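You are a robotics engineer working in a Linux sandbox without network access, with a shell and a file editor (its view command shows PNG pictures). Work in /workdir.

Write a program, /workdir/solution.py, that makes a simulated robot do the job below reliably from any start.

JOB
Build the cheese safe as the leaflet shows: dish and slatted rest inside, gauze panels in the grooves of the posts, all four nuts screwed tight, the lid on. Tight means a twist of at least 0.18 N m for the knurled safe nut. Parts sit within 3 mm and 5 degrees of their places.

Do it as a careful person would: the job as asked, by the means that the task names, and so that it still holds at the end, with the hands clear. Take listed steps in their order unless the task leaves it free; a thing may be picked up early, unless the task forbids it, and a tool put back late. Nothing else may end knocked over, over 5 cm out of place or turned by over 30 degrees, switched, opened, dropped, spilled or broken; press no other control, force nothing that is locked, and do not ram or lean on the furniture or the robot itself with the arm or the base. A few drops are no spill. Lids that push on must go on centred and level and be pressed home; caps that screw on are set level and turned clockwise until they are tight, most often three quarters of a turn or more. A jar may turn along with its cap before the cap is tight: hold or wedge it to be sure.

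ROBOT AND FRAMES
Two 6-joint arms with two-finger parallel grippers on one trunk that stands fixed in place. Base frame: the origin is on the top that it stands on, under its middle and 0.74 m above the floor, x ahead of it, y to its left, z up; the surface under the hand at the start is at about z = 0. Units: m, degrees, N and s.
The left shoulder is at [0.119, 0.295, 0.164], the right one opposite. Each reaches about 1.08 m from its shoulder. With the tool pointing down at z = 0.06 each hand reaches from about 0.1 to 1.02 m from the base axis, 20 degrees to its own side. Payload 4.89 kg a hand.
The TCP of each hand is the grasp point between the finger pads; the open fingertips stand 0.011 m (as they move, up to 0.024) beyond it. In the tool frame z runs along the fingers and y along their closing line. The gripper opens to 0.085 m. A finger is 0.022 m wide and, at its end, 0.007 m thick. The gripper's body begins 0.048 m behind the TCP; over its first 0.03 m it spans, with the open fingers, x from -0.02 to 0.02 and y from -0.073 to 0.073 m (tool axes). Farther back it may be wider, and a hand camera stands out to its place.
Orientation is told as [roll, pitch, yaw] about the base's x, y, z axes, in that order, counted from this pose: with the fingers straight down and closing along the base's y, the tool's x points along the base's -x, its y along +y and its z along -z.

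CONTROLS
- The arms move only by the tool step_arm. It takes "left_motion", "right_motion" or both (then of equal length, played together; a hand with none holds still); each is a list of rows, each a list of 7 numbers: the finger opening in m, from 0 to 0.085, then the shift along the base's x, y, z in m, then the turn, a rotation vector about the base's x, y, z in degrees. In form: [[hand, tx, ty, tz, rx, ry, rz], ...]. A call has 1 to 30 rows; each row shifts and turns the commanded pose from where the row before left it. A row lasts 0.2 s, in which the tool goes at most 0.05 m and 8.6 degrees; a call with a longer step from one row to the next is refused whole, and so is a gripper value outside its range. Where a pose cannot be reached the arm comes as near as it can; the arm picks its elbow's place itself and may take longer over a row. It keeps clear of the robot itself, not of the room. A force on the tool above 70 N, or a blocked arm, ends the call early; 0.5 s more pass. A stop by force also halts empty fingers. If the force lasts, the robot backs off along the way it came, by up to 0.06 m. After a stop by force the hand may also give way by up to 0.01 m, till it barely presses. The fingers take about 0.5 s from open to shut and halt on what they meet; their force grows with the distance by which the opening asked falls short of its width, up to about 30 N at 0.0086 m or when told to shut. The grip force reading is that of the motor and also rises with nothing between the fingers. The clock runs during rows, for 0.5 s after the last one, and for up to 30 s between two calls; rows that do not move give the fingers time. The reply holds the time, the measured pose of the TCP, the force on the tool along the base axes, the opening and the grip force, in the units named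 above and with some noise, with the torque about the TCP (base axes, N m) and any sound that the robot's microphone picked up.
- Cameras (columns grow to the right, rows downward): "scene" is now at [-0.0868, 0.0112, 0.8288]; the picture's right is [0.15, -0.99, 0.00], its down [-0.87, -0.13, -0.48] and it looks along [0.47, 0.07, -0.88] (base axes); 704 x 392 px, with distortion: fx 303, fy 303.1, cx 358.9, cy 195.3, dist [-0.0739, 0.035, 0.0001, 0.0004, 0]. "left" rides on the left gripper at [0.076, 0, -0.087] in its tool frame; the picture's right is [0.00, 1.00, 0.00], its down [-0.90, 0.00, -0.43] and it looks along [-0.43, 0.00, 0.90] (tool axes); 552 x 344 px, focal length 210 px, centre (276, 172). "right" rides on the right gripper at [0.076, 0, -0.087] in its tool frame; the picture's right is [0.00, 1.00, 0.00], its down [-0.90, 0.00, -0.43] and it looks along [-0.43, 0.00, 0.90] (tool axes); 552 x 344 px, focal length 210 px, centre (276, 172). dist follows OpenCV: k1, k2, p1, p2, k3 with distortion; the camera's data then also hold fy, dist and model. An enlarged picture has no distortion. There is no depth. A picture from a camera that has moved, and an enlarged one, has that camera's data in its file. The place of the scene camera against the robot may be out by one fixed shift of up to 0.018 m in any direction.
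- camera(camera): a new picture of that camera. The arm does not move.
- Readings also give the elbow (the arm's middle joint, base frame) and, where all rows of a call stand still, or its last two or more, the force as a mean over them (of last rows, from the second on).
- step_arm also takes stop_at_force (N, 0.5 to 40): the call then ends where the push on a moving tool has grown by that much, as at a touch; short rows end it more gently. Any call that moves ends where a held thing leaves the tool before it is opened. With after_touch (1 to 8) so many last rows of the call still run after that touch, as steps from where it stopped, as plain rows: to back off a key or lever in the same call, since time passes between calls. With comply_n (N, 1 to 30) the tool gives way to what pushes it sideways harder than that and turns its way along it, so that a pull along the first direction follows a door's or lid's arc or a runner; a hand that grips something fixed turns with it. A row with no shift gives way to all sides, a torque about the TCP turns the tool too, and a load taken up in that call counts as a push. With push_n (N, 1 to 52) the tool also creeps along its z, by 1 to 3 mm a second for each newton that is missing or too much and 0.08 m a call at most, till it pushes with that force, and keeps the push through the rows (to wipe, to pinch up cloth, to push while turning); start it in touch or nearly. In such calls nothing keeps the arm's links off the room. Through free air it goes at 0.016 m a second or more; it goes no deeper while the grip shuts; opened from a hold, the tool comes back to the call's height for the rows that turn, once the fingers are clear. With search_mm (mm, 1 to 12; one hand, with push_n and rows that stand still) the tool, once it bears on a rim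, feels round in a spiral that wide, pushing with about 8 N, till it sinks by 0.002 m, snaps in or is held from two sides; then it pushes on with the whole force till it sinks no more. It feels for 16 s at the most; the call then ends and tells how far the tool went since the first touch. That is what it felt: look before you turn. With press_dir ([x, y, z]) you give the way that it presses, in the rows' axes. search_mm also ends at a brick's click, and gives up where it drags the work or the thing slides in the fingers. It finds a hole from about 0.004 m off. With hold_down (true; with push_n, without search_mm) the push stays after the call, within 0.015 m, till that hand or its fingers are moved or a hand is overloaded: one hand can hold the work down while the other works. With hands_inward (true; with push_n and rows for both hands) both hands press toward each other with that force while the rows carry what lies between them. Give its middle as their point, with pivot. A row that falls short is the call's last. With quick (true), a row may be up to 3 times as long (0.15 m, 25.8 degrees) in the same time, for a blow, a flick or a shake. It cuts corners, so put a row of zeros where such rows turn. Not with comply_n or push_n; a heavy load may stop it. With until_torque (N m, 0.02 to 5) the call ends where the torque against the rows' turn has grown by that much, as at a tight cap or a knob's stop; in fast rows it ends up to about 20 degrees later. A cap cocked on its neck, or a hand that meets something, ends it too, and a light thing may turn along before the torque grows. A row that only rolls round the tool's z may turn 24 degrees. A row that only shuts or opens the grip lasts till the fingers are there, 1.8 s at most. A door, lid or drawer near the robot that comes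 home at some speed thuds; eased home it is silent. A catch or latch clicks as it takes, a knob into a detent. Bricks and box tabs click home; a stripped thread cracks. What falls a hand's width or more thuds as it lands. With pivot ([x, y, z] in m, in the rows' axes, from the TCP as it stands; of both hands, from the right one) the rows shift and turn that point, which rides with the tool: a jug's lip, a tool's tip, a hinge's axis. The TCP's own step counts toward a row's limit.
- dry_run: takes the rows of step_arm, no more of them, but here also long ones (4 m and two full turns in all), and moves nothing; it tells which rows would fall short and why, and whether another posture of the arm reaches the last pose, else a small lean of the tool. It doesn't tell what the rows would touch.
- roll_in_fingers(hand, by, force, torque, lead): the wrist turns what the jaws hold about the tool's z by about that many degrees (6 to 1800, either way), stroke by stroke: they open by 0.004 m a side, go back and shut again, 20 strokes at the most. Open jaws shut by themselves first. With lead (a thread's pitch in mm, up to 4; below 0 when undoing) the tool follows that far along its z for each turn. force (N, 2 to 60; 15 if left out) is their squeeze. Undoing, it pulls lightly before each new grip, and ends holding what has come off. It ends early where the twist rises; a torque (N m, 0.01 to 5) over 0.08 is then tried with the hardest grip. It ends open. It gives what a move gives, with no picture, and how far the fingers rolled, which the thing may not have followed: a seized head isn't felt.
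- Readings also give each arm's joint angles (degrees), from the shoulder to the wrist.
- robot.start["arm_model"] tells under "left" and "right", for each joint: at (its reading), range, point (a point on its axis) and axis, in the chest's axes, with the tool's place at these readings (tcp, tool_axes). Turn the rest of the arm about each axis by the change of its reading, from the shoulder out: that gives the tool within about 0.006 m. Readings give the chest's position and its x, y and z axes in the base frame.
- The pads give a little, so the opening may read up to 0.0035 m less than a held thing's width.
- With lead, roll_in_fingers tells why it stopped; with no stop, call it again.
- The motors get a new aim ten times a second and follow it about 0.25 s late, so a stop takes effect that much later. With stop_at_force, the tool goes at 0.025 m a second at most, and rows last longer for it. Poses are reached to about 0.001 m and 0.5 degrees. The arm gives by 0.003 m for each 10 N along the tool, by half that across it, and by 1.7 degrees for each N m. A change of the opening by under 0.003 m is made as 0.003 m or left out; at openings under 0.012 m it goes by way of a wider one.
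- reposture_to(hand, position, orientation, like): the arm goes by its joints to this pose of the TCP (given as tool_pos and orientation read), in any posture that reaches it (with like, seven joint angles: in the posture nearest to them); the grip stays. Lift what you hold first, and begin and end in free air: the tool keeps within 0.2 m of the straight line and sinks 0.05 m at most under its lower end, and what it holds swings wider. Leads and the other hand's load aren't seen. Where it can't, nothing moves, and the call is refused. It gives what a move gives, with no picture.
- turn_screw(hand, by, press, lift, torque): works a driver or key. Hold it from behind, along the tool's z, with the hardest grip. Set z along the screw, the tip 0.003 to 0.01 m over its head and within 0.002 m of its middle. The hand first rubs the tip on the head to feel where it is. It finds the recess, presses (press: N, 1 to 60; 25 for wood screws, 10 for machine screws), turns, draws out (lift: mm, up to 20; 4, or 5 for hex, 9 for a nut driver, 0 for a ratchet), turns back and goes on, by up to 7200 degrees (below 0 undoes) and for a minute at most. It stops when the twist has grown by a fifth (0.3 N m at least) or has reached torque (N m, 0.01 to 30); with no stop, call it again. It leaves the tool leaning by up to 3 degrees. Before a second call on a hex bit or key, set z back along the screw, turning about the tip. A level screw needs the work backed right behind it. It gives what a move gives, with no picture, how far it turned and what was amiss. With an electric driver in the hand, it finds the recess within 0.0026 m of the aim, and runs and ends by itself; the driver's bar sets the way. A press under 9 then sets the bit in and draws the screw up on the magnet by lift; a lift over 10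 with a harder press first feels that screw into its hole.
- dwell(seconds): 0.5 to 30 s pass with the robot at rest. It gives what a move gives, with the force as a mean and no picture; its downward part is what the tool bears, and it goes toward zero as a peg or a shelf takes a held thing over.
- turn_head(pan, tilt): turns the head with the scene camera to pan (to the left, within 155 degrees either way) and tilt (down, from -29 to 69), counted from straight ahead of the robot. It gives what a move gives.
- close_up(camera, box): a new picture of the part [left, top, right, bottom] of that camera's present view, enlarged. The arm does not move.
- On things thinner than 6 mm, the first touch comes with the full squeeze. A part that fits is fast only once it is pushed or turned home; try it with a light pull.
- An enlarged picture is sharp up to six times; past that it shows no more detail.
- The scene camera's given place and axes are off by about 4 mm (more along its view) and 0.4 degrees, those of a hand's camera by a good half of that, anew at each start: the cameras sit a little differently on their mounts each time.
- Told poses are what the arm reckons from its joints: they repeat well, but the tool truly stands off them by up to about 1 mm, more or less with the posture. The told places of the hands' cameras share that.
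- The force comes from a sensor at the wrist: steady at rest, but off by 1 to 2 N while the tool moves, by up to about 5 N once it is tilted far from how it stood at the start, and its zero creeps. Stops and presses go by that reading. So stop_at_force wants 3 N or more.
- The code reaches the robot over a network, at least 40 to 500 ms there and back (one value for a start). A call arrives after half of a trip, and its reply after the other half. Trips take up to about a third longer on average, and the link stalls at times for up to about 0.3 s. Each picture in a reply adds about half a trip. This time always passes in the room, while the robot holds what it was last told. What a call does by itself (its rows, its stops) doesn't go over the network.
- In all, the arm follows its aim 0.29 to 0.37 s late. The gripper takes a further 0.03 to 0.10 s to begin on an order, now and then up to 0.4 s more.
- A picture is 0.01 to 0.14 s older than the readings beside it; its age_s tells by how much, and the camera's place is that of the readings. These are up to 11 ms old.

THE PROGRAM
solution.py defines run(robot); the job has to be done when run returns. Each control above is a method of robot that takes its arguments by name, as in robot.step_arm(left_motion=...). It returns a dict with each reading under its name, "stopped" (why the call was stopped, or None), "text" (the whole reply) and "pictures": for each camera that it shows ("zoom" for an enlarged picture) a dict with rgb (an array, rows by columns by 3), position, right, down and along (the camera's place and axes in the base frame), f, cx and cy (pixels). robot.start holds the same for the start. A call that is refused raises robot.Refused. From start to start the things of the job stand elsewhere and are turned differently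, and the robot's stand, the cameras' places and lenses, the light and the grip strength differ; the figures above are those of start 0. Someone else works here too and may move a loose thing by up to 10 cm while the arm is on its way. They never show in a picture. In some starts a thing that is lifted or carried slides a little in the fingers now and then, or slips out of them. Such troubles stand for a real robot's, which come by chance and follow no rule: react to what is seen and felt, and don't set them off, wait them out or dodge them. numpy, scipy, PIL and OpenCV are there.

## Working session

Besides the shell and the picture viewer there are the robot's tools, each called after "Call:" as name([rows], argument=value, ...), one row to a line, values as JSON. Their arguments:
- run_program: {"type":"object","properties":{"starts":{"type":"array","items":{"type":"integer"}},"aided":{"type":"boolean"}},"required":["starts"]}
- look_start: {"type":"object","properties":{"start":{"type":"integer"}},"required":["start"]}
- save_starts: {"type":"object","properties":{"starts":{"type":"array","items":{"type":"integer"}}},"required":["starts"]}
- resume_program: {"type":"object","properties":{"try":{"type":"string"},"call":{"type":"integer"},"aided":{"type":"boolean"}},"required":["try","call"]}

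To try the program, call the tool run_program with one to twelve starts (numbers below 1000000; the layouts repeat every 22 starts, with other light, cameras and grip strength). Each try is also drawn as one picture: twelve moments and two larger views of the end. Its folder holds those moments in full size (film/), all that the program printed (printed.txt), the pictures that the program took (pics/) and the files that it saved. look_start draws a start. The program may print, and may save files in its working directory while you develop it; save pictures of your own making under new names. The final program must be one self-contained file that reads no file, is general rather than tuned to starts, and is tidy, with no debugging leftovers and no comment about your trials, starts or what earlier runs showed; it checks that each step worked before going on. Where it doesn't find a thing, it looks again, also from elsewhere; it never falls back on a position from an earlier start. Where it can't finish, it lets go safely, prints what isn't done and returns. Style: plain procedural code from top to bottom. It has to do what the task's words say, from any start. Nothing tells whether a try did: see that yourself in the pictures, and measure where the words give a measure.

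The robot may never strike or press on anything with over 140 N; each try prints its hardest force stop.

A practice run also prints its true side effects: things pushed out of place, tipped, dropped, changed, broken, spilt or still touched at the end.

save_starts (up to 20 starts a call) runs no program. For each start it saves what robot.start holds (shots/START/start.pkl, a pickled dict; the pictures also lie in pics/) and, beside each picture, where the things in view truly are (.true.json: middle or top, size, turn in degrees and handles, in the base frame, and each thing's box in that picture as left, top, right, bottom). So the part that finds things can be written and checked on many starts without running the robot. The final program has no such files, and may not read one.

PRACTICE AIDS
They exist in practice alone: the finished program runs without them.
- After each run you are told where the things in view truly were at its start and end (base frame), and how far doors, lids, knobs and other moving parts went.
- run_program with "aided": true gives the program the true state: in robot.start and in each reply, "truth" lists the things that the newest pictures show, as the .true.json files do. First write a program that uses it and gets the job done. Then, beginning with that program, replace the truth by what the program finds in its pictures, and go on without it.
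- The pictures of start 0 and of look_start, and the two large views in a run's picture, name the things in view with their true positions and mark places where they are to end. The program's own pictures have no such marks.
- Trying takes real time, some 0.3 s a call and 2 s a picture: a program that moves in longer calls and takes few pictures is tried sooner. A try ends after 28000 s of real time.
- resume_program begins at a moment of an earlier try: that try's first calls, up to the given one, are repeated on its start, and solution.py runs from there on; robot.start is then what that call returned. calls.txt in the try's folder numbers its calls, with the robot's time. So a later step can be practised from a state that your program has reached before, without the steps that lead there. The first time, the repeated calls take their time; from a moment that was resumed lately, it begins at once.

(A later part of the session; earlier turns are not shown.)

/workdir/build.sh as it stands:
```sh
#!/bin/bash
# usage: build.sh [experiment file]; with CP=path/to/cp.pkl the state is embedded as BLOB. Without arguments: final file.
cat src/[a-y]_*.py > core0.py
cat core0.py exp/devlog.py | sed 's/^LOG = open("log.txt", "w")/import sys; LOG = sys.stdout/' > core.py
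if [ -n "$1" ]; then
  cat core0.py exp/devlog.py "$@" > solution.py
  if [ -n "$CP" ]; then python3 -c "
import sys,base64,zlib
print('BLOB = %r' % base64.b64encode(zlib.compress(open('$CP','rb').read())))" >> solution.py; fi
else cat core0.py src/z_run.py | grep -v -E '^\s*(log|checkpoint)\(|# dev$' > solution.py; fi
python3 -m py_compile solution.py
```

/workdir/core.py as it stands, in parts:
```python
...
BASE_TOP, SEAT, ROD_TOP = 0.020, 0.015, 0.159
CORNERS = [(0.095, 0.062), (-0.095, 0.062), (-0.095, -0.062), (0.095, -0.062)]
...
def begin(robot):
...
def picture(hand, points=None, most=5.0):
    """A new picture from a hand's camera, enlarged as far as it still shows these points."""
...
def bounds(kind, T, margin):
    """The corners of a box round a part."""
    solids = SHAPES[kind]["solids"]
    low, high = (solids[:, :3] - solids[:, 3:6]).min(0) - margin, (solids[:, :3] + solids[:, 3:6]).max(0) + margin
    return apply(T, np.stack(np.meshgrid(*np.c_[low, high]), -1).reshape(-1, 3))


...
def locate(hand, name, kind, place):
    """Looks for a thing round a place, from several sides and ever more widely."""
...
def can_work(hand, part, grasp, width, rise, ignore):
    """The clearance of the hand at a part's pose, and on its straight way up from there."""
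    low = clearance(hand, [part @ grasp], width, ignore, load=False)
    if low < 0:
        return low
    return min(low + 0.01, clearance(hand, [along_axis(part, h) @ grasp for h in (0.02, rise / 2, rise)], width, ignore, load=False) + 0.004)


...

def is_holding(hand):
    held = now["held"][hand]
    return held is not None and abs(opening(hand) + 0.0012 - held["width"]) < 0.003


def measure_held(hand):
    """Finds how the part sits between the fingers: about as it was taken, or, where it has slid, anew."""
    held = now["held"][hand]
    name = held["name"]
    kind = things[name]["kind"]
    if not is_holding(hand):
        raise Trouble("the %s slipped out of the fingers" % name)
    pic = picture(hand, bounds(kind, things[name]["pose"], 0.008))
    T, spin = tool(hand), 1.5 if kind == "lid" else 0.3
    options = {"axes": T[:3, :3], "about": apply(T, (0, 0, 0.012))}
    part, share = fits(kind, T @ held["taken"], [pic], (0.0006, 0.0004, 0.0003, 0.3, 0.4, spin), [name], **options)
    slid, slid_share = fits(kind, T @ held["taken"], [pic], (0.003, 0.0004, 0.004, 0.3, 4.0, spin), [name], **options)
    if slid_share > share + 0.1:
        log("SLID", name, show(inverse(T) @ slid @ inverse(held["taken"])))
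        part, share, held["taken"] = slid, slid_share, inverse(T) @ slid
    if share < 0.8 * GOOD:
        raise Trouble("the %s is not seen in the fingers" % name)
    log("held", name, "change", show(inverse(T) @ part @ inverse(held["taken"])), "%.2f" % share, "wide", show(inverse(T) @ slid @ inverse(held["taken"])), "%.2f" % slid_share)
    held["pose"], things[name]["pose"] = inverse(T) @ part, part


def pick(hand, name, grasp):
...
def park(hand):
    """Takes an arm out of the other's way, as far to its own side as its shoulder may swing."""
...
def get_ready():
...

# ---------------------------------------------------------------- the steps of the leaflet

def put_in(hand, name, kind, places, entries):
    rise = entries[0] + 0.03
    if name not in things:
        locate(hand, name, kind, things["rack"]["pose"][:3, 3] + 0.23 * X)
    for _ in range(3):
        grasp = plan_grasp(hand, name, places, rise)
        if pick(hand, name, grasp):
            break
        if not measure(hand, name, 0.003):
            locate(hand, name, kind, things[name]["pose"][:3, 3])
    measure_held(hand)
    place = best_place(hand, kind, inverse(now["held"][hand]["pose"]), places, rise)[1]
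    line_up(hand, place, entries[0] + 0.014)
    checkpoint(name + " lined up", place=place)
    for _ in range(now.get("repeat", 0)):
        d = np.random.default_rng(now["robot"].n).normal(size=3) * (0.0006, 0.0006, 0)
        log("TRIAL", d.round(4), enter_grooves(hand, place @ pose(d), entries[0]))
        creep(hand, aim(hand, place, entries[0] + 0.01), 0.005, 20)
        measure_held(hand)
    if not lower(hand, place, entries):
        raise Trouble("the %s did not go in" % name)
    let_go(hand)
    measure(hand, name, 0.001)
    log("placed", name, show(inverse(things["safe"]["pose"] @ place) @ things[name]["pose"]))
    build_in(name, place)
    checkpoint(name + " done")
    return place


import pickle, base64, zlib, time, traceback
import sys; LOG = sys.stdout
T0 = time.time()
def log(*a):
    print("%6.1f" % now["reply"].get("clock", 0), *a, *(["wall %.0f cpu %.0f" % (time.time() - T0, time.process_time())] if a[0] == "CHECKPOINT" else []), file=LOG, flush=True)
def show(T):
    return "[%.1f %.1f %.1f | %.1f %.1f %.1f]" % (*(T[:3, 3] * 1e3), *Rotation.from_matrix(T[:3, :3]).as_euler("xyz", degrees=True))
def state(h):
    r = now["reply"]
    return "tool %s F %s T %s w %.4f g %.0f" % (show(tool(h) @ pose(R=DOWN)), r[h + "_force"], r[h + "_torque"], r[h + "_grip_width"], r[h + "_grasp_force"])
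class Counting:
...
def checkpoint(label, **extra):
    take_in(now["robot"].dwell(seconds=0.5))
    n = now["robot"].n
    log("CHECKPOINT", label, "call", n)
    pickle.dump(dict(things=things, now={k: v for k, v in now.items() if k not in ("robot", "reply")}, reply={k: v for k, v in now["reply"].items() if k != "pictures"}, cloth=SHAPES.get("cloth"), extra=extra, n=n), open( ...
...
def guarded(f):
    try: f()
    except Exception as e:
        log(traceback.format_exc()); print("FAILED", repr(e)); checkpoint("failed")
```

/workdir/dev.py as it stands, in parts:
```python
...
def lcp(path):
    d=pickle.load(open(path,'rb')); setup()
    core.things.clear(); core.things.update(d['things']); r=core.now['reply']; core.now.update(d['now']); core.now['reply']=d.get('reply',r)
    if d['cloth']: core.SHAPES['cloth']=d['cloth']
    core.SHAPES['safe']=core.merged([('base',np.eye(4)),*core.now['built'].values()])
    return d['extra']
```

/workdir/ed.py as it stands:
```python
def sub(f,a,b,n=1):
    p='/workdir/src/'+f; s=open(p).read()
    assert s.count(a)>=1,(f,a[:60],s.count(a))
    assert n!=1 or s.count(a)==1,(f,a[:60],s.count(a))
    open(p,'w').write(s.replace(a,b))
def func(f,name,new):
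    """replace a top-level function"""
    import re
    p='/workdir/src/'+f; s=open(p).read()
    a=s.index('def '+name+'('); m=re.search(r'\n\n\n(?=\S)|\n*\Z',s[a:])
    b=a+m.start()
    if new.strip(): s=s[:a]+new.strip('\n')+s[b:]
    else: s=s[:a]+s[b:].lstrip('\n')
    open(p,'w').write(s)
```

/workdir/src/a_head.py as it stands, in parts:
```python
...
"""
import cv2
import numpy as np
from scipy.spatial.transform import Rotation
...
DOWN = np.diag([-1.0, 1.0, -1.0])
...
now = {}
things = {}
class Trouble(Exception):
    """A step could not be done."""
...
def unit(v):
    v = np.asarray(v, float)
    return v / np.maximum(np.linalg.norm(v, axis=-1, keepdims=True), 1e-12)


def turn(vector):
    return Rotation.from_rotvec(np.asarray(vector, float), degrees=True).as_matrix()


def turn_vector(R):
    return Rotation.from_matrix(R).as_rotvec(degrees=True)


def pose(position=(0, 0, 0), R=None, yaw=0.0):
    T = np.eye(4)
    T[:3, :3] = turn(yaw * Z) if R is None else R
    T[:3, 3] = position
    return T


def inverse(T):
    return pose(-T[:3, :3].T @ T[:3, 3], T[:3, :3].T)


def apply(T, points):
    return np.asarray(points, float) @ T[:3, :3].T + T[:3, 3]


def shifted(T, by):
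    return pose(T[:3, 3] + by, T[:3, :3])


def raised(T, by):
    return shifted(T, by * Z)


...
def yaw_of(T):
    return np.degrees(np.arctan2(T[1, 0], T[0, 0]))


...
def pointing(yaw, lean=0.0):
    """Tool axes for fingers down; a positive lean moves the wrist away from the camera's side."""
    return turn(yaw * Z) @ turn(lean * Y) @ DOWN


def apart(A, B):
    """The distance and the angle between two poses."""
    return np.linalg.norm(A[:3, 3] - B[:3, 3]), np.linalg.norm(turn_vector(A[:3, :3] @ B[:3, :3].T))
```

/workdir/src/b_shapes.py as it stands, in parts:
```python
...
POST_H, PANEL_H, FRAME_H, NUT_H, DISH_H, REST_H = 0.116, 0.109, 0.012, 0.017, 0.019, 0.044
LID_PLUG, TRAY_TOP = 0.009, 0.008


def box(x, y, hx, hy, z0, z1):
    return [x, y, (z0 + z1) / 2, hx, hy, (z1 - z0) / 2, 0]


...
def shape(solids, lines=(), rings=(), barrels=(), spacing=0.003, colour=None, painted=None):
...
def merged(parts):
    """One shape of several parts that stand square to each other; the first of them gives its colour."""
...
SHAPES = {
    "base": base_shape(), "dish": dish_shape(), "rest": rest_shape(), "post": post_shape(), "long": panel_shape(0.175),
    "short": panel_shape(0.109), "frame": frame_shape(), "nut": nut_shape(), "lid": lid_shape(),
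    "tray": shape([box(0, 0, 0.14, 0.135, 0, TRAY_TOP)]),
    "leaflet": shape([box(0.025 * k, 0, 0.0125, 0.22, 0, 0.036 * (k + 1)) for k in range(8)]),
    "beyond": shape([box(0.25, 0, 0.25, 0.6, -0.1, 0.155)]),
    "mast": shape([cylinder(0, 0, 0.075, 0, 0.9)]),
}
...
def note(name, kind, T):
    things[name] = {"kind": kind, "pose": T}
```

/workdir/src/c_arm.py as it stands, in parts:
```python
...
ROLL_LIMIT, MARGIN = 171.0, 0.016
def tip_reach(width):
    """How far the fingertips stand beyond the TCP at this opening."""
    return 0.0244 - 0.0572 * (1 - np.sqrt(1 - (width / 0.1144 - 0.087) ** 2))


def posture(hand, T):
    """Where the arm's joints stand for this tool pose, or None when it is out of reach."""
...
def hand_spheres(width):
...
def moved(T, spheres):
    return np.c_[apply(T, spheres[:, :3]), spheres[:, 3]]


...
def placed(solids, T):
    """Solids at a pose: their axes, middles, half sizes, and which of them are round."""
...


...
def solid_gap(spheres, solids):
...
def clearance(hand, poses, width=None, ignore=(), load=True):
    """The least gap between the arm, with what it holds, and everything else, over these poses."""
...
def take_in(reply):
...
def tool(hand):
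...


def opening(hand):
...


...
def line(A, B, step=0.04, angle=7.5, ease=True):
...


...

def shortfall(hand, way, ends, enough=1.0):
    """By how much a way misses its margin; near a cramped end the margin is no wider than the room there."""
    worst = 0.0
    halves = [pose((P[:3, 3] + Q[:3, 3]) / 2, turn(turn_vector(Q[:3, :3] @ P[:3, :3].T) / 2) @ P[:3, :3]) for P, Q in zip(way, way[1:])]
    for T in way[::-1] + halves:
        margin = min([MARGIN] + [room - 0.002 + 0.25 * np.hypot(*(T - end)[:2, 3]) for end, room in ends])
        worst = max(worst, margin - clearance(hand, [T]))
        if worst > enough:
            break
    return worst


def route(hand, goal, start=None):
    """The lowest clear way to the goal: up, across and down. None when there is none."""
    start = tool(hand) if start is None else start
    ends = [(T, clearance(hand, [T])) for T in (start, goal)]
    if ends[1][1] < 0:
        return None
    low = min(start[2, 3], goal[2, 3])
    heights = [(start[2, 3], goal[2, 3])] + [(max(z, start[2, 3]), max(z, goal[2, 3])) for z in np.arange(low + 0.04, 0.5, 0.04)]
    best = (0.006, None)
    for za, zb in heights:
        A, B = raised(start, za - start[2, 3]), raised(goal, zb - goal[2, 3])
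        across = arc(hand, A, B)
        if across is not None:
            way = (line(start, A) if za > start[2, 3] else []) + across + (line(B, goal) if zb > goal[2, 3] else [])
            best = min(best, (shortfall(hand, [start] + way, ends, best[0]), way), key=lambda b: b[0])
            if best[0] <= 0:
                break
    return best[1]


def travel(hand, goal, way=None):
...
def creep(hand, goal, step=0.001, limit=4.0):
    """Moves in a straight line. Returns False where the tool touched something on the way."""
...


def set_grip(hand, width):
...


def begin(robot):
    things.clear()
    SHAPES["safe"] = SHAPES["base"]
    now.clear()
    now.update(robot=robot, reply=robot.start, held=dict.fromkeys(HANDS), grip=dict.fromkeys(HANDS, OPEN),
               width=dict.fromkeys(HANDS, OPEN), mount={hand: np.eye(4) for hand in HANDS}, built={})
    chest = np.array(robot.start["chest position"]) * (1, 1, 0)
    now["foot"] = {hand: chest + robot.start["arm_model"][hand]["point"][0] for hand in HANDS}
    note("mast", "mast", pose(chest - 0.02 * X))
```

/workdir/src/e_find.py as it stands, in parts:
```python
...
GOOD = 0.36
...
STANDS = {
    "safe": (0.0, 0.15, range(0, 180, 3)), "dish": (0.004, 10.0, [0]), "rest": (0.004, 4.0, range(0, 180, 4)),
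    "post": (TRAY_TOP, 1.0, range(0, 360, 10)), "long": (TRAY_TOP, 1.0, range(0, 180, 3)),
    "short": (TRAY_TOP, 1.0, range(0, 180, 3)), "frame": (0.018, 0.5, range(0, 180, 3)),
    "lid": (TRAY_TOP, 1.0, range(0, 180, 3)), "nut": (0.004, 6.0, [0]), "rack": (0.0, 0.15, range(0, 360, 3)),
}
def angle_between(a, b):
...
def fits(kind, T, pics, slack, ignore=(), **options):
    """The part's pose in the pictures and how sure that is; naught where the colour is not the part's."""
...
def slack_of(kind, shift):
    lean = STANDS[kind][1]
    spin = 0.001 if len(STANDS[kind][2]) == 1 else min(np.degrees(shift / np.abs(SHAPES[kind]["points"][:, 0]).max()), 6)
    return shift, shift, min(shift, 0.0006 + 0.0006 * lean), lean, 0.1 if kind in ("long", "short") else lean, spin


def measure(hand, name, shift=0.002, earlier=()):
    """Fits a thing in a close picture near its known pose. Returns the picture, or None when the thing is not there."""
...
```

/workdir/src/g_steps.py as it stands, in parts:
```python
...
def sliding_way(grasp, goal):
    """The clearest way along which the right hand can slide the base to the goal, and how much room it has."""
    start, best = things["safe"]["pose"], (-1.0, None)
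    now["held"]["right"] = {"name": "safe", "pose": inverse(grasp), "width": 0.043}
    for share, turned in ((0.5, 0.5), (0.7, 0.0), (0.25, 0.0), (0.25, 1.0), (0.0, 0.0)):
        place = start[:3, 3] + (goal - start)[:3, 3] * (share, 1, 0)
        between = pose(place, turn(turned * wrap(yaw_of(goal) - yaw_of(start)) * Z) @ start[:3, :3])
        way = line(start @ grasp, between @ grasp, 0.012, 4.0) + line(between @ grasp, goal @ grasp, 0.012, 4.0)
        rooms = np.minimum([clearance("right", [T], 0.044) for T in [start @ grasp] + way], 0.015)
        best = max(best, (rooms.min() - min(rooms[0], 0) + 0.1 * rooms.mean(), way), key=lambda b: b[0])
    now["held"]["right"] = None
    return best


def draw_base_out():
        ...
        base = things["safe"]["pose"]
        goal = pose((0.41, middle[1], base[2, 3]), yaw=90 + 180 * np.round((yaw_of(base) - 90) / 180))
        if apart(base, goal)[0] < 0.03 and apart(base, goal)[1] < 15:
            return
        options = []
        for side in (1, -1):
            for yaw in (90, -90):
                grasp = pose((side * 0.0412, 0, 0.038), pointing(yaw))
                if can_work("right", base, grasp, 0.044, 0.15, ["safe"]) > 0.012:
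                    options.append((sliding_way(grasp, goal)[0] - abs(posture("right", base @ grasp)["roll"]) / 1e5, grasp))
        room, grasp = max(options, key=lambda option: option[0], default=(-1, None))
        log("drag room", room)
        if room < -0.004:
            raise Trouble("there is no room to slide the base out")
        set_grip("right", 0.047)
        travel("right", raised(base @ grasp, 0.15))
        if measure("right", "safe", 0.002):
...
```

View /workdir/v/a.png

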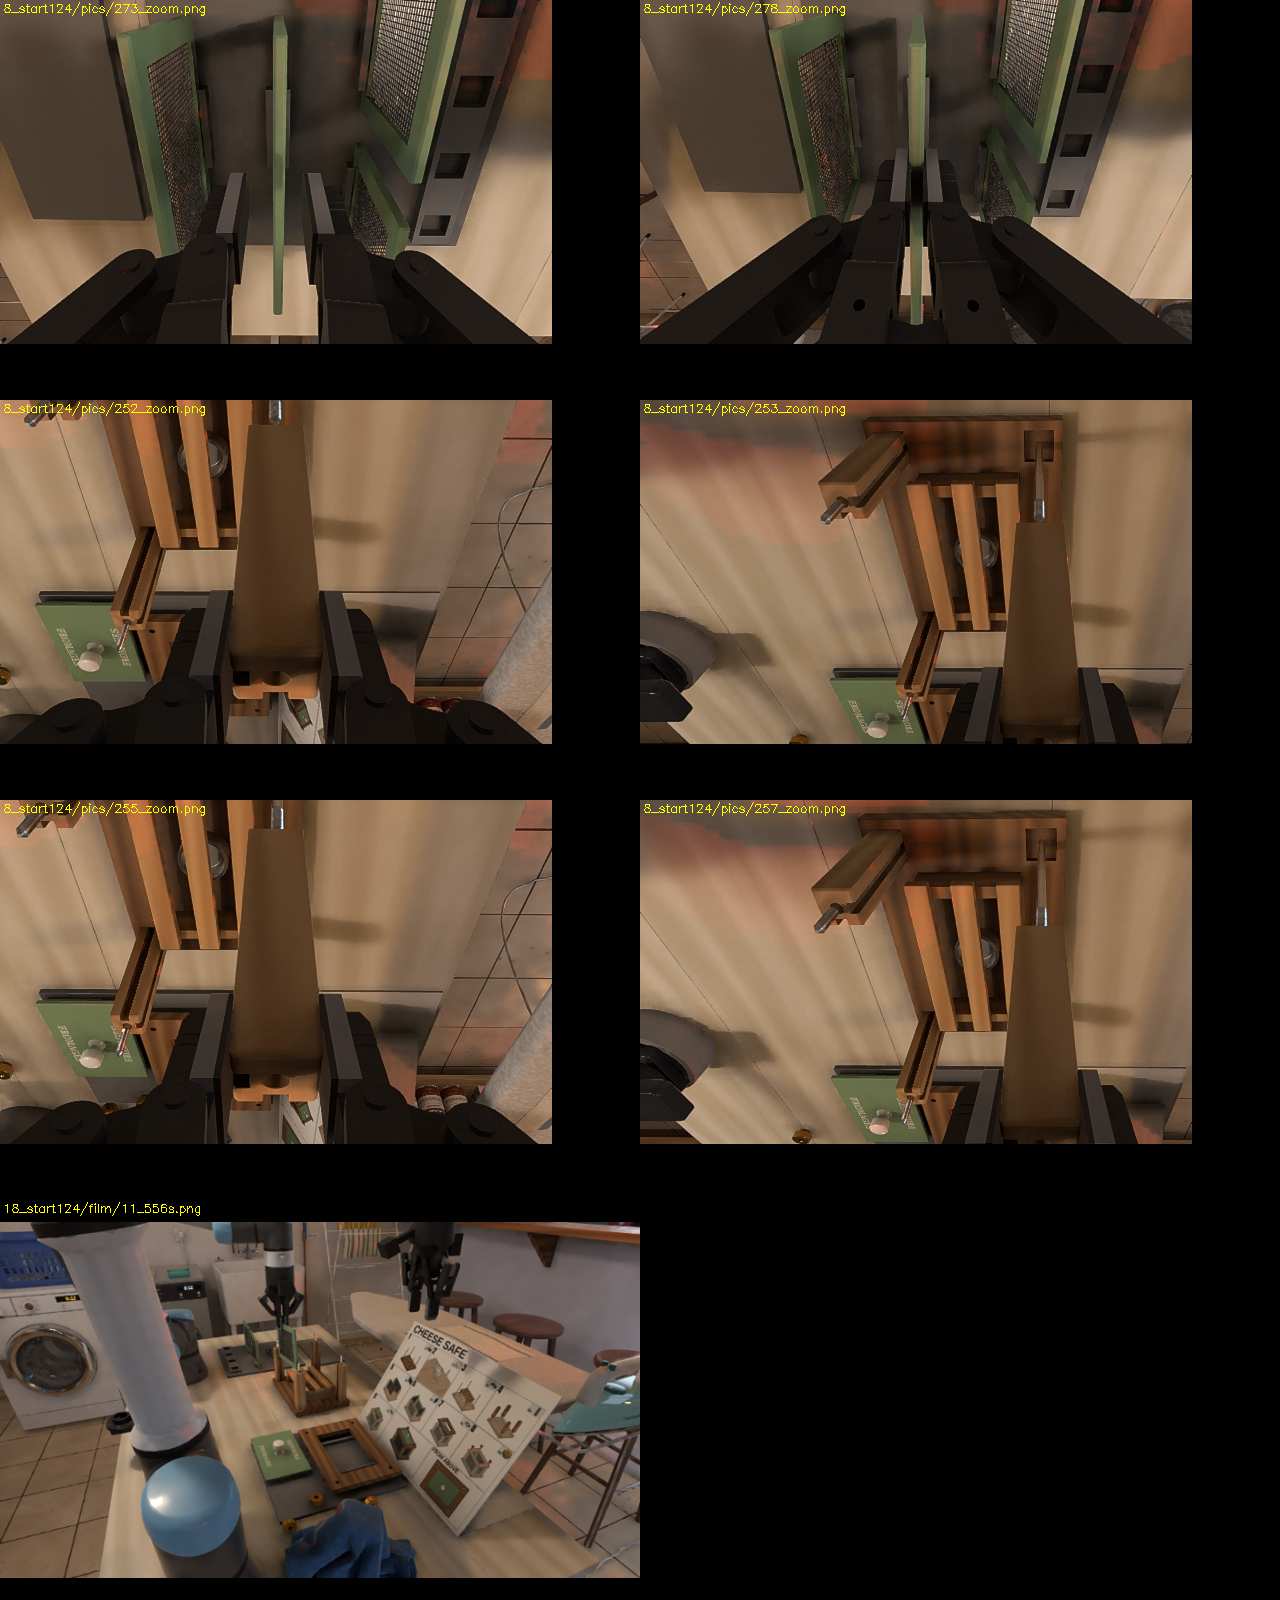

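```bash
cd /workdir && cp -r src src_018 && cat > src/f_hand.py <<'E'
# ---------------------------------------------------------------- choosing a grasp

ANY_WAY = range(0, 360, 20)
LEANS = [sign * lean for lean in (15, 28, 40, 52, 65, 80, 95, 110, 125, 140, 155, 170) for sign in (-1, 1)]

# For each kind: points between the pads, how far the fingertips go beyond them, the part's width there,
# the opening for the approach, and the hand's possible turns about the part.
GRIPS = {
    "dish": ([(0, 0, 0.0145)], 0.006, 0.042, 0.058, ANY_WAY),
    "rest": ([(0, 0, 0.040)], 0.007, 0.018, 0.026, (0, 180)),
    "post": ([(0, 0, 0.102)], 0.010, 0.024, 0.040, (0, 90, 180, 270)),
    "long": ([(-0.028, 0, 0.101)], 0.009, 0.006, 0.022, (0, 180)),
    "short": ([(0, 0, 0.101)], 0.009, 0.006, 0.022, (0, 180)),
    "frame": ([(0, 0.0625, 0.006), (0, -0.0625, 0.006)], 0.008, 0.035, 0.052, (0, 180)),
    "lid": ([(0, 0, 0.036)], 0.010, 0.026, 0.044, (0, 90, 180, 270)),
    "nut": ([(0, 0, 0.0105)], 0.0075, 0.0265, 0.038, ANY_WAY),
}

# The parts that are the same when they are turned over, and that turn.
OVERTURNS = {"post": pose(POST_H * Z, turn(180 * unit(X + Y))), "long": pose(PANEL_H * Z, turn(180 * X)),
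             "short": pose(PANEL_H * Z, turn(180 * X))}


def grasp_pose(kind, point, yaw, lean, back=0.0):
    """The tool's pose in the part's axes."""
    _, beyond, width, _, _ = GRIPS[kind]
    R = pointing(yaw, lean)
    beyond -= back + 0.008 * min(abs(np.sin(np.radians(lean))), 0.6)
    return pose(turn(yaw * Z) @ point - (tip_reach(width) - beyond) * R[:, 2], R)


def backed_off(T, by):
    """A tool pose farther up, in a direction that keeps the fingers on either side of what is between them."""
    return shifted(T, by * unit(Z - T[2, 1] * T[:3, 1]))


def awkwardness(hand, T):
    """The cost of a tool pose: nothing for fingers down with the last joint in its middle, without end when out of reach."""
    lean = angle_between(T[:3, 2], -Z)
    p = lean < 72 and posture(hand, T)
    return lean / 50 + abs(p["roll"]) / 400 if p and abs(p["roll"]) < ROLL_LIMIT - 8 else np.inf


def cramp(hand, T, width, rise, ignore):
    """The cost of little room round the hand at a pose and on its way up from there; without end where it would touch."""
    room = clearance(hand, [T], width, ignore, load=False) + 0.01
    if room > 0.0105:
        room = min(room, clearance(hand, [backed_off(T, h) for h in (0.02, rise / 2, rise)], width, ignore, load=False) + 0.004)
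    return max(0.02 - room, 0) * 60 if room > 0.0105 else np.inf


def best_place(hand, kind, grasp, places, rise):
    """Of a part's possible places, the number of the one that the hand reaches best with this grasp, and its cost."""
    best = (np.inf, None)
    for cost, k in sorted((awkwardness(hand, place @ grasp), k) for k, place in enumerate(places)):
        if cost < best[0]:
            best = min(best, (cost + cramp(hand, places[k] @ grasp, GRIPS[kind][2] + 0.009, rise, []), k), key=lambda b: b[0])
    return best


def can_reach(hand, T):
    """Whether the hand has a clear way to a grasp, and the robot itself takes that way."""
    way = route(hand, backed_off(T, 0.04))
    if way is None:
        return False
    way = way[::-1][::len(way) // 24 + 1][::-1] + [backed_off(T, 0.02), backed_off(T, -0.002)]
    return "fall short" not in now["robot"].dry_run(**{hand + "_motion": rows_for(hand, way)})["text"]


def plan_grasp(hand, name, places, rise, leans=LEANS):
    """The grasp with which the hand can both take the part where it is and set it in one of these places, or None."""
    kind = things[name]["kind"]
    points, _, _, wide, yaws = GRIPS[kind]
    parts = [things[name]["pose"]] + ([things[name]["pose"] @ OVERTURNS[kind]] if kind in OVERTURNS else [])
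    body, options = placed(SHAPES[kind]["solids"], np.eye(4)), []
    for part, point, yaw, lean, back in itertools.product(parts, points, yaws, [0] + list(leans), (0, 0.0025, 0.005)):
        grasp = grasp_pose(kind, point, yaw, lean, back)
        options.append((awkwardness(hand, part @ grasp) + 150 * back + lean / 500, grasp, part))
    plans = []
    for cost, grasp, part in sorted(options, key=lambda option: option[0]):
        if cost >= min([plan[0] + 0.6 for plan in plans] + [9.0]):
            break
        if solid_gap(moved(grasp, hand_spheres(wide)), body) > 0.002:
            cost += cramp(hand, part @ grasp, wide, 0.06, [name])
            cost += best_place(hand, kind, grasp, places, rise)[0] if cost < np.inf else 0
            plans += [(cost, grasp, part)] if cost < np.inf else []
    for cost, grasp, part in sorted(plans, key=lambda plan: plan[0])[:12]:
        log("plan", name, "cost %.2f" % cost, show(grasp @ pose(R=DOWN)), len(plans))
        if can_reach(hand, part @ grasp):
            things[name]["pose"] = part
            return grasp
    return None


# ---------------------------------------------------------------- taking and setting down

def measure_held(hand):
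    """Finds how the part sits between the fingers: about as it was taken, or, where it has slid, anew."""
    held = now["held"][hand]
    name = held["name"]
    kind = things[name]["kind"]
    pic = picture(hand, bounds(kind, things[name]["pose"], 0.008))
    T, sag, spin = tool(hand), 1.2 if kind in ("frame", "lid") else 0.3, 1.5 if kind == "lid" else 0.3
    sink = 0.0003 if kind in PANELS else 0.004
    options = {"axes": T[:3, :3], "about": apply(T, (0, 0, 0.012))}
    part, share = fits(kind, T @ held["taken"], [pic], (0.0006, 0.0004, 0.0003, sag, sag, spin), [name], **options)
    slid, slid_share = fits(kind, T @ held["taken"], [pic], (0.003, 0.0004, sink, sag, 4.0, spin), [name], **options)
    log("held", name, show(inverse(T) @ part @ inverse(held["taken"])), "%.2f" % share, "wide", show(inverse(T) @ slid @ inverse(held["taken"])), "%.2f" % slid_share, "SLID" * int(slid_share > share + 0.1))
    if slid_share > share + 0.1:
        part, share, held["taken"] = slid, slid_share, inverse(T) @ slid
    if share > 0.8 * GOOD:
        held["pose"], things[name]["pose"] = inverse(T) @ part, part


def pick(hand, name, grasp):
    """Takes a part with this grasp, after a last look from just above it."""
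    _, _, width, wide, _ = GRIPS[things[name]["kind"]]
    set_grip(hand, wide)
    first = things[name]["pose"]
    travel(hand, backed_off(first @ grasp, 0.04))
    seen = measure(hand, name, 0.003)
    if seen and apart(first, things[name]["pose"])[0] > 0.0015:
        send(hand, line(tool(hand), backed_off(things[name]["pose"] @ grasp, 0.04)))
        seen = measure(hand, name, 0.0015)
    if not seen:
        raise Trouble("the %s is not where it was" % name)
    part = things[name]["pose"]
    send(hand, line(tool(hand), backed_off(part @ grasp, 0.036)), still=1)
    arrived = creep(hand, part @ grasp, 0.003, 6.0) and apart(tool(hand), part @ grasp)[0] < 0.004
    log("at grasp", name, arrived, show(inverse(part @ grasp) @ tool(hand)), state(hand))
    if arrived:
        set_grip(hand, 0.0)
        log("closed", state(hand))
    if not arrived or abs(opening(hand) + 0.0008 - width) > 0.0028:
        set_grip(hand, wide)
        send(hand, line(tool(hand), backed_off(part @ grasp, 0.04), 0.01))
        raise Trouble("the fingers did not get hold of the %s" % name)
    between = inverse(tool(hand)) @ part
    between[1, 3] -= apply(between, grasp[:3, 3])[1]
    now["held"][hand] = {"name": name, "pose": between, "taken": between, "width": width}
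    creep(hand, raised(tool(hand), 0.035), 0.005, 15.0)
    measure_held(hand)


def let_go(hand, rise=0.04):
    """Opens the fingers a little and draws them off upward."""
    now["held"][hand] = None
    set_grip(hand, opening(hand) + 0.009)
    send(hand, line(tool(hand), backed_off(tool(hand), rise), 0.012))


# ---------------------------------------------------------------- setting a part into the safe

def aim(hand, place, height):
    """The tool pose that has the held part at this height over its place in the safe."""
    return raised(things["safe"]["pose"] @ place, height) @ inverse(now["held"][hand]["pose"])


def miss(hand, place):
    """Where the held part stands against its place, in the place's axes."""
    return inverse(things["safe"]["pose"] @ place) @ things[now["held"][hand]["name"]]["pose"]


def line_up(hand, place, height):
    """Holds the part over its place, measuring both the part and the safe."""
    travel(hand, aim(hand, place, height + 0.012))
    measure_held(hand)
    if measure(hand, "safe", 0.002) is None:
        raise Trouble("the safe is not where it was")
    send(hand, line(tool(hand), aim(hand, place, height)))
    measure_held(hand)
    measure(hand, "safe", 0.001)
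    log("lined up", show(miss(hand, place)), "safe", show(things["safe"]["pose"]))


def sink(hand, place, height):
    """Lowers the held part through free air or along its guides, going on past a light rub."""
    for limit in (8.0, 10.0, 12.0):
        if creep(hand, aim(hand, place, height), 0.005, limit) or miss(hand, place)[2, 3] < height + 0.003:
            return True
    return False


def wiggle(hand, place, radius):
    """Presses lightly and feels round in a spiral."""
    pressed, turns = aim(hand, place, miss(hand, place)[2, 3] - 0.0022), np.arange(28) * np.pi / 5
    send(hand, [shifted(pressed, radius * min(a / 8, 1) * np.array([np.cos(a), np.sin(a), 0])) for a in turns] + [pressed], still=1)


def enter(hand, place, entry):
    """Lowers the held part past the height where it meets a rim; where it lands on the rim, it feels round for the way in."""
    below = max(entry - 0.007, -0.002)
    for radius in (0.0018, 0.0024, 0.003, 0.004, None):
        through = creep(hand, aim(hand, place, below), 0.0015)
        log("entry %.0f radius" % (entry * 1e3), radius, through, show(miss(hand, place)), state(hand))
        if through or miss(hand, place)[2, 3] < entry - min(0.0032, 0.55 * entry):
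            return True
        if radius is None:
            return False
        if radius > 0.002:
            send(hand, [aim(hand, place, entry + 0.004)])
            measure_held(hand)
            creep(hand, aim(hand, place, below), 0.0015)
        wiggle(hand, place, radius)


def level_on_posts(hand, place, entry):
    """Stands a panel on the tops of its two posts, beside the grooves: that levels it in the fingers and tells its height."""
    held, beside = now["held"][hand], place @ pose(0.0075 * Y)
    send(hand, line(tool(hand), aim(hand, beside, entry + 0.012), 0.005), still=0)
    if creep(hand, aim(hand, beside, entry - 0.008), 0.002, 7.0):
        return False
    off = miss(hand, beside)
    log("levelled", show(off), state(hand))
    grip = apply(inverse(held["pose"]), (0, 0, 0.012))
    level = pose(yaw=yaw_of(off), R=turn(np.degrees(np.arctan2(off[2, 1], off[2, 2])) * X) @ turn(yaw_of(off) * Z))
    level[:3, 3] = apply(off, grip) - level[:3, :3] @ grip
    level[2, 3] = entry
    held["pose"] = held["taken"] = inverse(tool(hand)) @ things["safe"]["pose"] @ beside @ level
    send(hand, line(tool(hand), aim(hand, beside, entry + 0.009), 0.005) + [aim(hand, place, entry + 0.009)])
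    measure_held(hand)
    measure(hand, "safe", 0.001)
    return True


def enter_grooves(hand, place, entry):
    """Sets a panel's one corner in its groove, draws that post outward with it, and swings the other corner down.

    It feels from side to side as it goes.
    """
    held = now["held"][hand]
    end = np.sign(held["pose"][0, 0])
    corner = end * SHAPES[things[held["name"]]["kind"]]["solids"][0, 3] * X
    tilt = np.degrees(0.005 / abs(corner[0]))

    def held_at(inset, depth, slope, sway):
        part = pose(corner + (-end * inset, sway, entry - depth), turn(end * slope * Y)) @ pose(-corner)
        return things["safe"]["pose"] @ place @ part @ inverse(held["pose"])

    sways = 0.0018 * np.sin(np.arange(1, 25) * np.pi / 4)
    first = [held_at(0.0022, depth, tilt, sway) for depth, sway in zip(np.linspace(-0.002, 0.005, 16), sways)]
    over = [held_at(inset, 0.005, tilt, 0) for inset in (0.001, 0, -0.0008, -0.0012)]
    second = [held_at(-0.0012, 0.005 + 0.002 * t, tilt * (1 - t), sway) for t, sway in zip(np.linspace(0.2, 1, 24), sways)]
    send(hand, line(tool(hand), held_at(0.0022, -0.003, tilt, 0), 0.005), still=1)
    ok = send(hand, first + over, still=0, stop_at_force=10.0)
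    log("corner", ok, show(miss(hand, place)), state(hand))
    ok = ok and send(hand, second, still=0, stop_at_force=10.0)
    log("swung", ok, show(miss(hand, place)), state(hand))
    ok = ok and creep(hand, aim(hand, place, entry - 0.02), 0.002, 6.0)
    log("in grooves", ok, show(miss(hand, place)), state(hand))
    return ok


def lower(hand, place, entries):
    """Lowers the held part into its place, slowly at the heights where it enters something."""
    is_panel = things[now["held"][hand]["name"]]["kind"] in PANELS
    for entry in entries:
        if is_panel and not (level_on_posts(hand, place, entry) and enter_grooves(hand, place, entry)):
            return False
        if not is_panel and not (sink(hand, place, entry + 0.003) and enter(hand, place, entry)):
            return False
    if miss(hand, place)[2, 3] > 0.006 and not sink(hand, place, 0.004):
        return False
    touched = not creep(hand, aim(hand, place, -0.006))
    log("seated", touched, show(miss(hand, place)), state(hand))
    return miss(hand, place)[2, 3] < 0.003


def sits_in(hand, name, place):
    """Whether a picture shows the part within a small distance of its place."""
    kind = things[name]["kind"]
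    measure(hand, "safe", 0.0015)
    there = things["safe"]["pose"] @ place
    pic = picture(hand, bounds(kind, there, 0.008))
    spin = 0.001 if len(STANDS[kind][2]) == 1 else 1.0
    things[name]["pose"], share = fits(kind, there, [pic], (0.001, 0.001, 0.0015, 1.0, 1.0, spin), [name], axes=there[:3, :3])
    distance, angle = apart(there, things[name]["pose"])
    log("placed", name, show(inverse(there) @ things[name]["pose"]), "%.2f" % share)
    return share > 0.8 * GOOD and distance < 0.003 and angle < 5


def build_in(name, place):
    """Makes a part that sits in its place a piece of the safe's shape."""
    now["built"][name] = (things.pop(name)["kind"], place)
    SHAPES["safe"] = merged([("base", np.eye(4)), *now["built"].values()])

E
python3 - <<'E'
from ed import *
sub('a_head.py','import cv2\n','import itertools\n\nimport cv2\n')
sub('b_shapes.py','LID_PLUG, TRAY_TOP = 0.009, 0.008\n','LID_PLUG, TRAY_TOP = 0.009, 0.008\nPANELS = ("long", "short")\n')
sub('b_shapes.py','''    "mast": shape''','''    "table": shape([box(0.35, 0, 0.6, 1.0, -0.1, 0)]),
    "mast": shape''')
sub('e_find.py','0.1 if kind in ("long", "short") else lean','0.1 if kind in PANELS else lean')
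func('c_arm.py','send','''
def is_holding(hand):
    held = now["held"][hand]
    return held is not None and abs(opening(hand) + 0.0008 - held["width"]) < 0.0035


def rows_for(hand, poses):
    """The rows that take the tool through these poses, from where it stands."""
    return [[now["grip"][hand], *(B[:3, 3] - A[:3, 3]).tolist(), *turn_vector(B[:3, :3] @ A[:3, :3].T).tolist()]
            for A, B in zip([tool(hand)] + poses, poses)]


def send(hand, poses, still=2, **options):
    """Plays the poses as rows. Returns False when the call was stopped."""
    rows = rows_for(hand, poses) + [[now["grip"][hand], 0, 0, 0, 0, 0, 0]] * still
    for first in range(0, len(rows), 30):
        stopped = take_in(now["robot"].step_arm(**{hand + "_motion": rows[first:first + 30]}, **options))["stopped"]
        if now["held"][hand] and not is_holding(hand):
            name, now["held"][hand] = now["held"][hand]["name"], None
            log("SLIP", name, state(hand), stopped and stopped[:60], now["reply"].get("sound"))
            raise Trouble("the %s slipped out of the fingers" % name)
        if stopped:
            log("STOP", stopped[:90], state(hand))
            return False
    return True
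''')
func('c_arm.py','shortfall','''
def shortfall(hand, way, ends, enough):
    """By how much a way misses its margin; near a cramped end the margin is no wider than the room there."""
    worst, least = 0.0, min([0.009] + [room - 0.002 for _, room in ends])
    halves = [pose((P[:3, 3] + Q[:3, 3]) / 2, turn(turn_vector(Q[:3, :3] @ P[:3, :3].T) / 2) @ P[:3, :3]) for P, Q in zip(way, way[1:])]
    for T in way[::-1] + halves:
        margin = min([MARGIN] + [room - 0.002 + 0.25 * np.hypot(*(T - end)[:2, 3]) for end, room in ends])
        room = clearance(hand, [T])
        worst = max(worst, margin - room if room > least else 1.0)
        if worst > enough:
            break
    return worst
''')
sub('c_arm.py','best = (0.006, None)','best = (MARGIN, None)')
sub('c_arm.py','''    note("mast", "mast", pose(chest - 0.02 * X))''','''    note("mast", "mast", pose(chest - 0.02 * X))
    note("table", "table", np.eye(4))''')
sub('g_steps.py','[clearance("right", [T], 0.044) for T in','[clearance("right", [T], 0.044, ["table"]) for T in')
sub('g_steps.py','''if can_work("right", base, grasp, 0.044, 0.15, ["safe"]) > 0.012:''','''if cramp("right", base @ grasp, 0.044, 0.15, ["safe"]) < 0.5:''')
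E
grep -n "can_work\|along_axis" src/*.py
```

```text
src/d_see.py:173:    height, where = np.take_along_axis(height, best, 1), np.take_along_axis(where, best, 1)
```

```bash
cd /workdir && python3 - <<'E'
s=open('src/g_steps.py').read()
a=s.index('# ---------------------------------------------------------------- the steps of the leaflet')
s=s[:a]+'''# ---------------------------------------------------------------- the steps of the leaflet

# For each kind, in the leaflet's order: the hand that sets it in, its places in the safe, its turns that are all
# the same there, and the heights over its place at which it enters something.
STEPS = {
    "dish": ("left", [pose(SEAT * Z)], ANY_WAY, [0.005]),
    "rest": ("left", [pose(SEAT * Z)], (0, 180), [0.005]),
    "post": ("left", [pose((x, y, SEAT), yaw=yaw) for (x, y), yaw in zip(CORNERS, (180, 270, 0, 90))], (0,), [0.144, 0.121, 0.005]),
    "long": ("left", [pose((0, y, BASE_TOP)) for y in (-0.062, 0.062)], (0, 180), [0.111]),
    "short": ("left", [pose((x, 0, BASE_TOP), yaw=90) for x in (-0.095, 0.095)], (0, 180), [0.111]),
    "frame": ("right", [pose(0.131 * Z)], (0, 180), [0.028, 0.004]),
    "nut": ("right", [pose((x, y, 0.143)) for x, y in CORNERS], ANY_WAY, [0.016]),
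    "lid": ("right", [pose(0.134 * Z)], (0, 180), [0.009]),
}


def free_places(kind):
    _, places, turns, _ = STEPS[kind]
    return [place @ pose(yaw=yaw) for place in places for yaw in turns
            if all(other != kind or apart(place, taken)[0] > 0.01 for other, taken in now["built"].values())]


def set_in(hand, name):
    """Takes a part from where it lies and sets it into a free place of the safe."""
    kind = things[name]["kind"]
    places, entries = free_places(kind), STEPS[kind][3]
    there = [things["safe"]["pose"] @ place for place in places]
    grasp = plan_grasp(hand, name, there, entries[0] + 0.03)
    if grasp is None:
        raise Trouble("the hand cannot take the %s" % name)
    now["home"] = things[name]["pose"]
    pick(hand, name, grasp)
    place = places[best_place(hand, kind, grasp, there, entries[0] + 0.03)[1]]
    for _ in range(3):
        line_up(hand, place, entries[0] + 0.014)
        checkpoint(name + " lined up", place=place)
        if lower(hand, place, entries):
            let_go(hand)
            if not sits_in(hand, name, place):
                log("NOT SEEN IN PLACE", name)
            return build_in(name, place)
        creep(hand, aim(hand, place, entries[0] + 0.02), 0.005, 20.0)
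    raise Trouble("the %s did not go in" % name)


def install(hand, name, kind):
    if name not in things:
        locate(hand, name, kind, things["rack"]["pose"][:3, 3] + 0.23 * X)
    for _ in range(4):
        try:
            set_in(hand, name)
            checkpoint(name + " done")
            return
        except Trouble as trouble:
            log("TROUBLE", trouble)
            if now["held"][hand] or "cannot take" in str(trouble):
                raise
            last, things[name]["pose"] = things[name]["pose"], now["home"]
            if not measure(hand, name, 0.003):
                checkpoint("lost " + name, last=last)
                locate(hand, name, kind, last[:3, 3])
    raise Trouble("the %s could not be set in" % name)
'''
open('src/g_steps.py','w').write(s)
E
cat > exp/s1.py <<'E'
def run(robot):
    begin(Counting(robot))
    def body():
        get_ready()
        checkpoint("ready")
        install("left", "dish", "dish")
        install("left", "rest", "rest")
        for kind in ("post", "long", "short"):
            for name in sorted([n for n in things if n.startswith(kind)], key=lambda n: things[n]["pose"][1, 3]):
                install("left", name, kind)
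        park("left")
        install("right", "frame", "frame")
    guarded(body)
E
./build.sh exp/s1.py && cat > t1.py <<'E'
from dev import *
import core,time
from core import *
class R:
    def dry_run(s,**k): print(len(list(k.values())[0]),end=' '); return {'text':''}
for f in ('018_start124/cp_49','018_start127/cp_49','015_start123'):
    f=glob.glob('runs/'+f+'*') if 'cp' in f else sorted(glob.glob('runs/'+f+'/cp*'))[-1:]
    if not f: continue
    lcp(f[0]); now['robot']=R(); note('table','table',np.eye(4))
    for name in ('dish','rest','post 4','post 5','post 7','long 0','short 3'):
        if name not in things: continue
        kind=things[name]['kind']; t=time.time()
        g=plan_grasp('left',name,[things['safe']['pose']@p for p in free_places(kind)],STEPS[kind][3][0]+.03)
        print('   ',name,g is not None,'%.2f s'%(time.time()-t), show(things[name]['pose']))
E
python3 t1.py; ls runs/*start123
```

```text
 112.2 plan dish cost 1.41 [-2.4 4.1 32.1 | 0.0 -15.0 -60.0] 31
20     dish True 3.79 s [598.6 340.2 5.9 | 0.5 0.2 0.0]
 112.2 plan rest cost 1.11 [0.0 0.0 62.3 | 0.0 0.0 0.0] 15
22     rest True 0.52 s [565.0 453.3 8.2 | -0.1 0.2 91.2]
 112.2 plan post 4 cost 0.94 [-0.0 -4.2 117.5 | 0.0 15.0 -90.0] 32
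12     post 4 True 1.16 s [226.6 385.8 9.2 | 0.1 0.0 90.0]
 112.2 plan post 5 cost 1.48 [-0.0 -8.3 117.6 | 0.0 28.0 -90.0] 37
11     post 5 True 1.22 s [226.6 451.8 9.1 | 0.1 0.0 90.0]
 112.2 plan post 7 cost 2.00 [-0.0 -12.1 116.4 | 0.0 40.0 -90.0] 11
13     post 7 True 0.73 s [226.5 583.8 9.1 | 0.1 0.0 90.0]
 112.2 plan long 0 cost 0.33 [-28.0 0.0 116.4 | 0.0 0.0 0.0] 14
15     long 0 True 0.33 s [376.6 484.9 8.9 | 0.1 0.0 90.0]
 112.2 plan short 3 cost 1.21 [-9.0 0.0 117.9 | 0.0 -28.0 0.0] 11
15     short 3 True 0.46 s [306.6 553.8 8.9 | 0.1 0.0 90.0]
 111.4 plan dish cost 0.91 [-4.7 0.0 32.1 | 0.0 -15.0 0.0] 83
18     dish True 6.15 s [610.0 223.3 3.9 | 1.0 -0.2 0.1]
 111.4 plan rest cost 1.40 [-5.6 0.0 61.1 | 0.0 -15.0 0.0] 10
20     rest True 0.41 s [594.9 424.5 -1.6 | -0.6 2.6 77.2]
 111.4 plan post 4 cost 0.30 [0.0 0.0 116.0 | 0.0 0.0 -90.0] 22
12     post 4 True 0.69 s [226.0 239.0 5.8 | 0.1 -0.0 89.8]
 111.4 plan post 5 cost 0.47 [0.0 0.0 116.0 | 0.0 0.0 180.0] 22
14     post 5 True 0.70 s [226.2 305.0 5.9 | 0.1 -0.0 89.8]
 111.4 plan post 7 cost 1.10 [-4.2 0.0 117.5 | 0.0 -15.0 0.0] 31
15     post 7 True 1.03 s [226.8 437.0 6.0 | 0.1 -0.0 89.8]
 111.4 plan long 0 cost 0.35 [-28.0 0.0 116.4 | 0.0 0.0 0.0] 16
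14     long 0 True 0.34 s [376.4 337.3 5.7 | 0.1 -0.0 89.8]
 111.4 plan short 3 cost 0.22 [0.0 0.0 116.4 | 0.0 0.0 0.0] 7
14     short 3 True 0.22 s [306.7 406.6 5.8 | 0.1 -0.0 89.8]
calls.txt
cp_51.pkl
cp_68.pkl
cp_75.pkl
film
film.png
log.txt
pics
printed.txt
solution.py
```

```bash
cd /workdir && python3 - <<'E'
from ed import *
sub('a_head.py','import itertools\n','import heapq\nimport itertools\n')
func('f_hand.py','plan_grasp','''
def plan_grasp(hand, name, places, rise, leans=LEANS):
    """The best grasp with which the hand can both take the part where it is and set it in one of these places, or None."""
    kind = things[name]["kind"]
    points, _, _, wide, yaws = GRIPS[kind]
    parts = [things[name]["pose"]] + ([things[name]["pose"] @ OVERTURNS[kind]] if kind in OVERTURNS else [])
    body, queue = placed(SHAPES[kind]["solids"], np.eye(4)), []
    for part, point, yaw, lean, back in itertools.product(parts, points, yaws, [0] + list(leans), (0, 0.0025, 0.005)):
        grasp = grasp_pose(kind, point, yaw, lean, back)
        to_take = awkwardness(hand, part @ grasp) + 150 * back + lean / 500
        to_set = min(angle_between(place[:3, :3] @ grasp[:3, 2], -Z) for place in places[:4]) if to_take < np.inf else 90
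        if to_set < STEEPEST:
            heapq.heappush(queue, (to_take + to_set / 50, len(queue), to_take, grasp, part))
    while queue and queue[0][0] < np.inf:
        cost, number, to_take, grasp, part = heapq.heappop(queue)
        if to_take is None:
            log("plan", name, "cost %.2f" % cost, show(grasp @ pose(R=DOWN)))
            if can_reach(hand, part @ grasp):
                things[name]["pose"] = part
                return grasp
        elif solid_gap(moved(grasp, hand_spheres(wide)), body) > 0.002:
            cost = to_take + cramp(hand, part @ grasp, wide, 0.06, [name])
            if cost < np.inf:
                heapq.heappush(queue, (cost + best_place(hand, kind, grasp, places, rise)[0], number, None, grasp, part))
    return None
''')
sub('f_hand.py','p = lean < 72 and','p = lean < STEEPEST and')
sub('f_hand.py','ANY_WAY = range(0, 360, 20)\n','ANY_WAY, STEEPEST = range(0, 360, 20), 72\n')
E
./build.sh exp/s1.py; sed -i "s/'015_start123'/'015_start123\/cp_75'/" t1.py; python3 t1.py; grep -v "   fit" runs/015_start123/log.txt | tail -12 | cut -c1-200
```

```text
 112.2 plan dish cost 1.41 [-2.4 4.1 32.1 | 0.0 -15.0 -60.0]
20     dish True 1.59 s [598.6 340.2 5.9 | 0.5 0.2 0.0]
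 112.2 plan rest cost 1.11 [0.0 0.0 62.3 | 0.0 0.0 0.0]
22     rest True 0.31 s [565.0 453.3 8.2 | -0.1 0.2 91.2]
 112.2 plan post 4 cost 0.94 [-0.0 -4.2 117.5 | 0.0 15.0 -90.0]
12     post 4 True 0.26 s [226.6 385.8 9.2 | 0.1 0.0 90.0]
 112.2 plan post 5 cost 1.48 [-0.0 -8.3 117.6 | 0.0 28.0 -90.0]
11     post 5 True 0.40 s [226.6 451.8 9.1 | 0.1 0.0 90.0]
 112.2 plan post 7 cost 2.00 [-0.0 -12.1 116.4 | 0.0 40.0 -90.0]
13     post 7 True 0.31 s [226.5 583.8 9.1 | 0.1 0.0 90.0]
 112.2 plan long 0 cost 0.33 [-28.0 0.0 116.4 | 0.0 0.0 0.0]
15     long 0 True 0.12 s [376.6 484.9 8.9 | 0.1 0.0 90.0]
 112.2 plan short 3 cost 1.21 [-9.0 0.0 117.9 | 0.0 -28.0 0.0]
15     short 3 True 0.16 s [306.6 553.8 8.9 | 0.1 0.0 90.0]
 111.4 plan dish cost 0.91 [-4.7 0.0 32.1 | 0.0 -15.0 0.0]
18     dish True 1.19 s [610.0 223.3 3.9 | 1.0 -0.2 0.1]
 111.4 plan rest cost 1.40 [-5.6 0.0 61.1 | 0.0 -15.0 0.0]
20     rest True 0.30 s [594.9 424.5 -1.6 | -0.6 2.6 77.2]
 111.4 plan post 4 cost 0.30 [0.0 0.0 116.0 | 0.0 0.0 -90.0]
12     post 4 True 0.20 s [226.0 239.0 5.8 | 0.1 -0.0 89.8]
 111.4 plan post 5 cost 0.47 [0.0 0.0 116.0 | 0.0 0.0 180.0]
14     post 5 True 0.21 s [226.2 305.0 5.9 | 0.1 -0.0 89.8]
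 111.4 plan post 7 cost 1.10 [-4.2 0.0 117.5 | 0.0 -15.0 0.0]
15     post 7 True 0.24 s [226.8 437.0 6.0 | 0.1 -0.0 89.8]
 111.4 plan long 0 cost 0.35 [-28.0 0.0 116.4 | 0.0 0.0 0.0]
14     long 0 True 0.13 s [376.4 337.3 5.7 | 0.1 -0.0 89.8]
 111.4 plan short 3 cost 0.22 [0.0 0.0 116.4 | 0.0 0.0 0.0]
14     short 3 True 0.12 s [306.7 406.6 5.8 | 0.1 -0.0 89.8]grep: runs/015_start123/log.txt: No such file or directory
```

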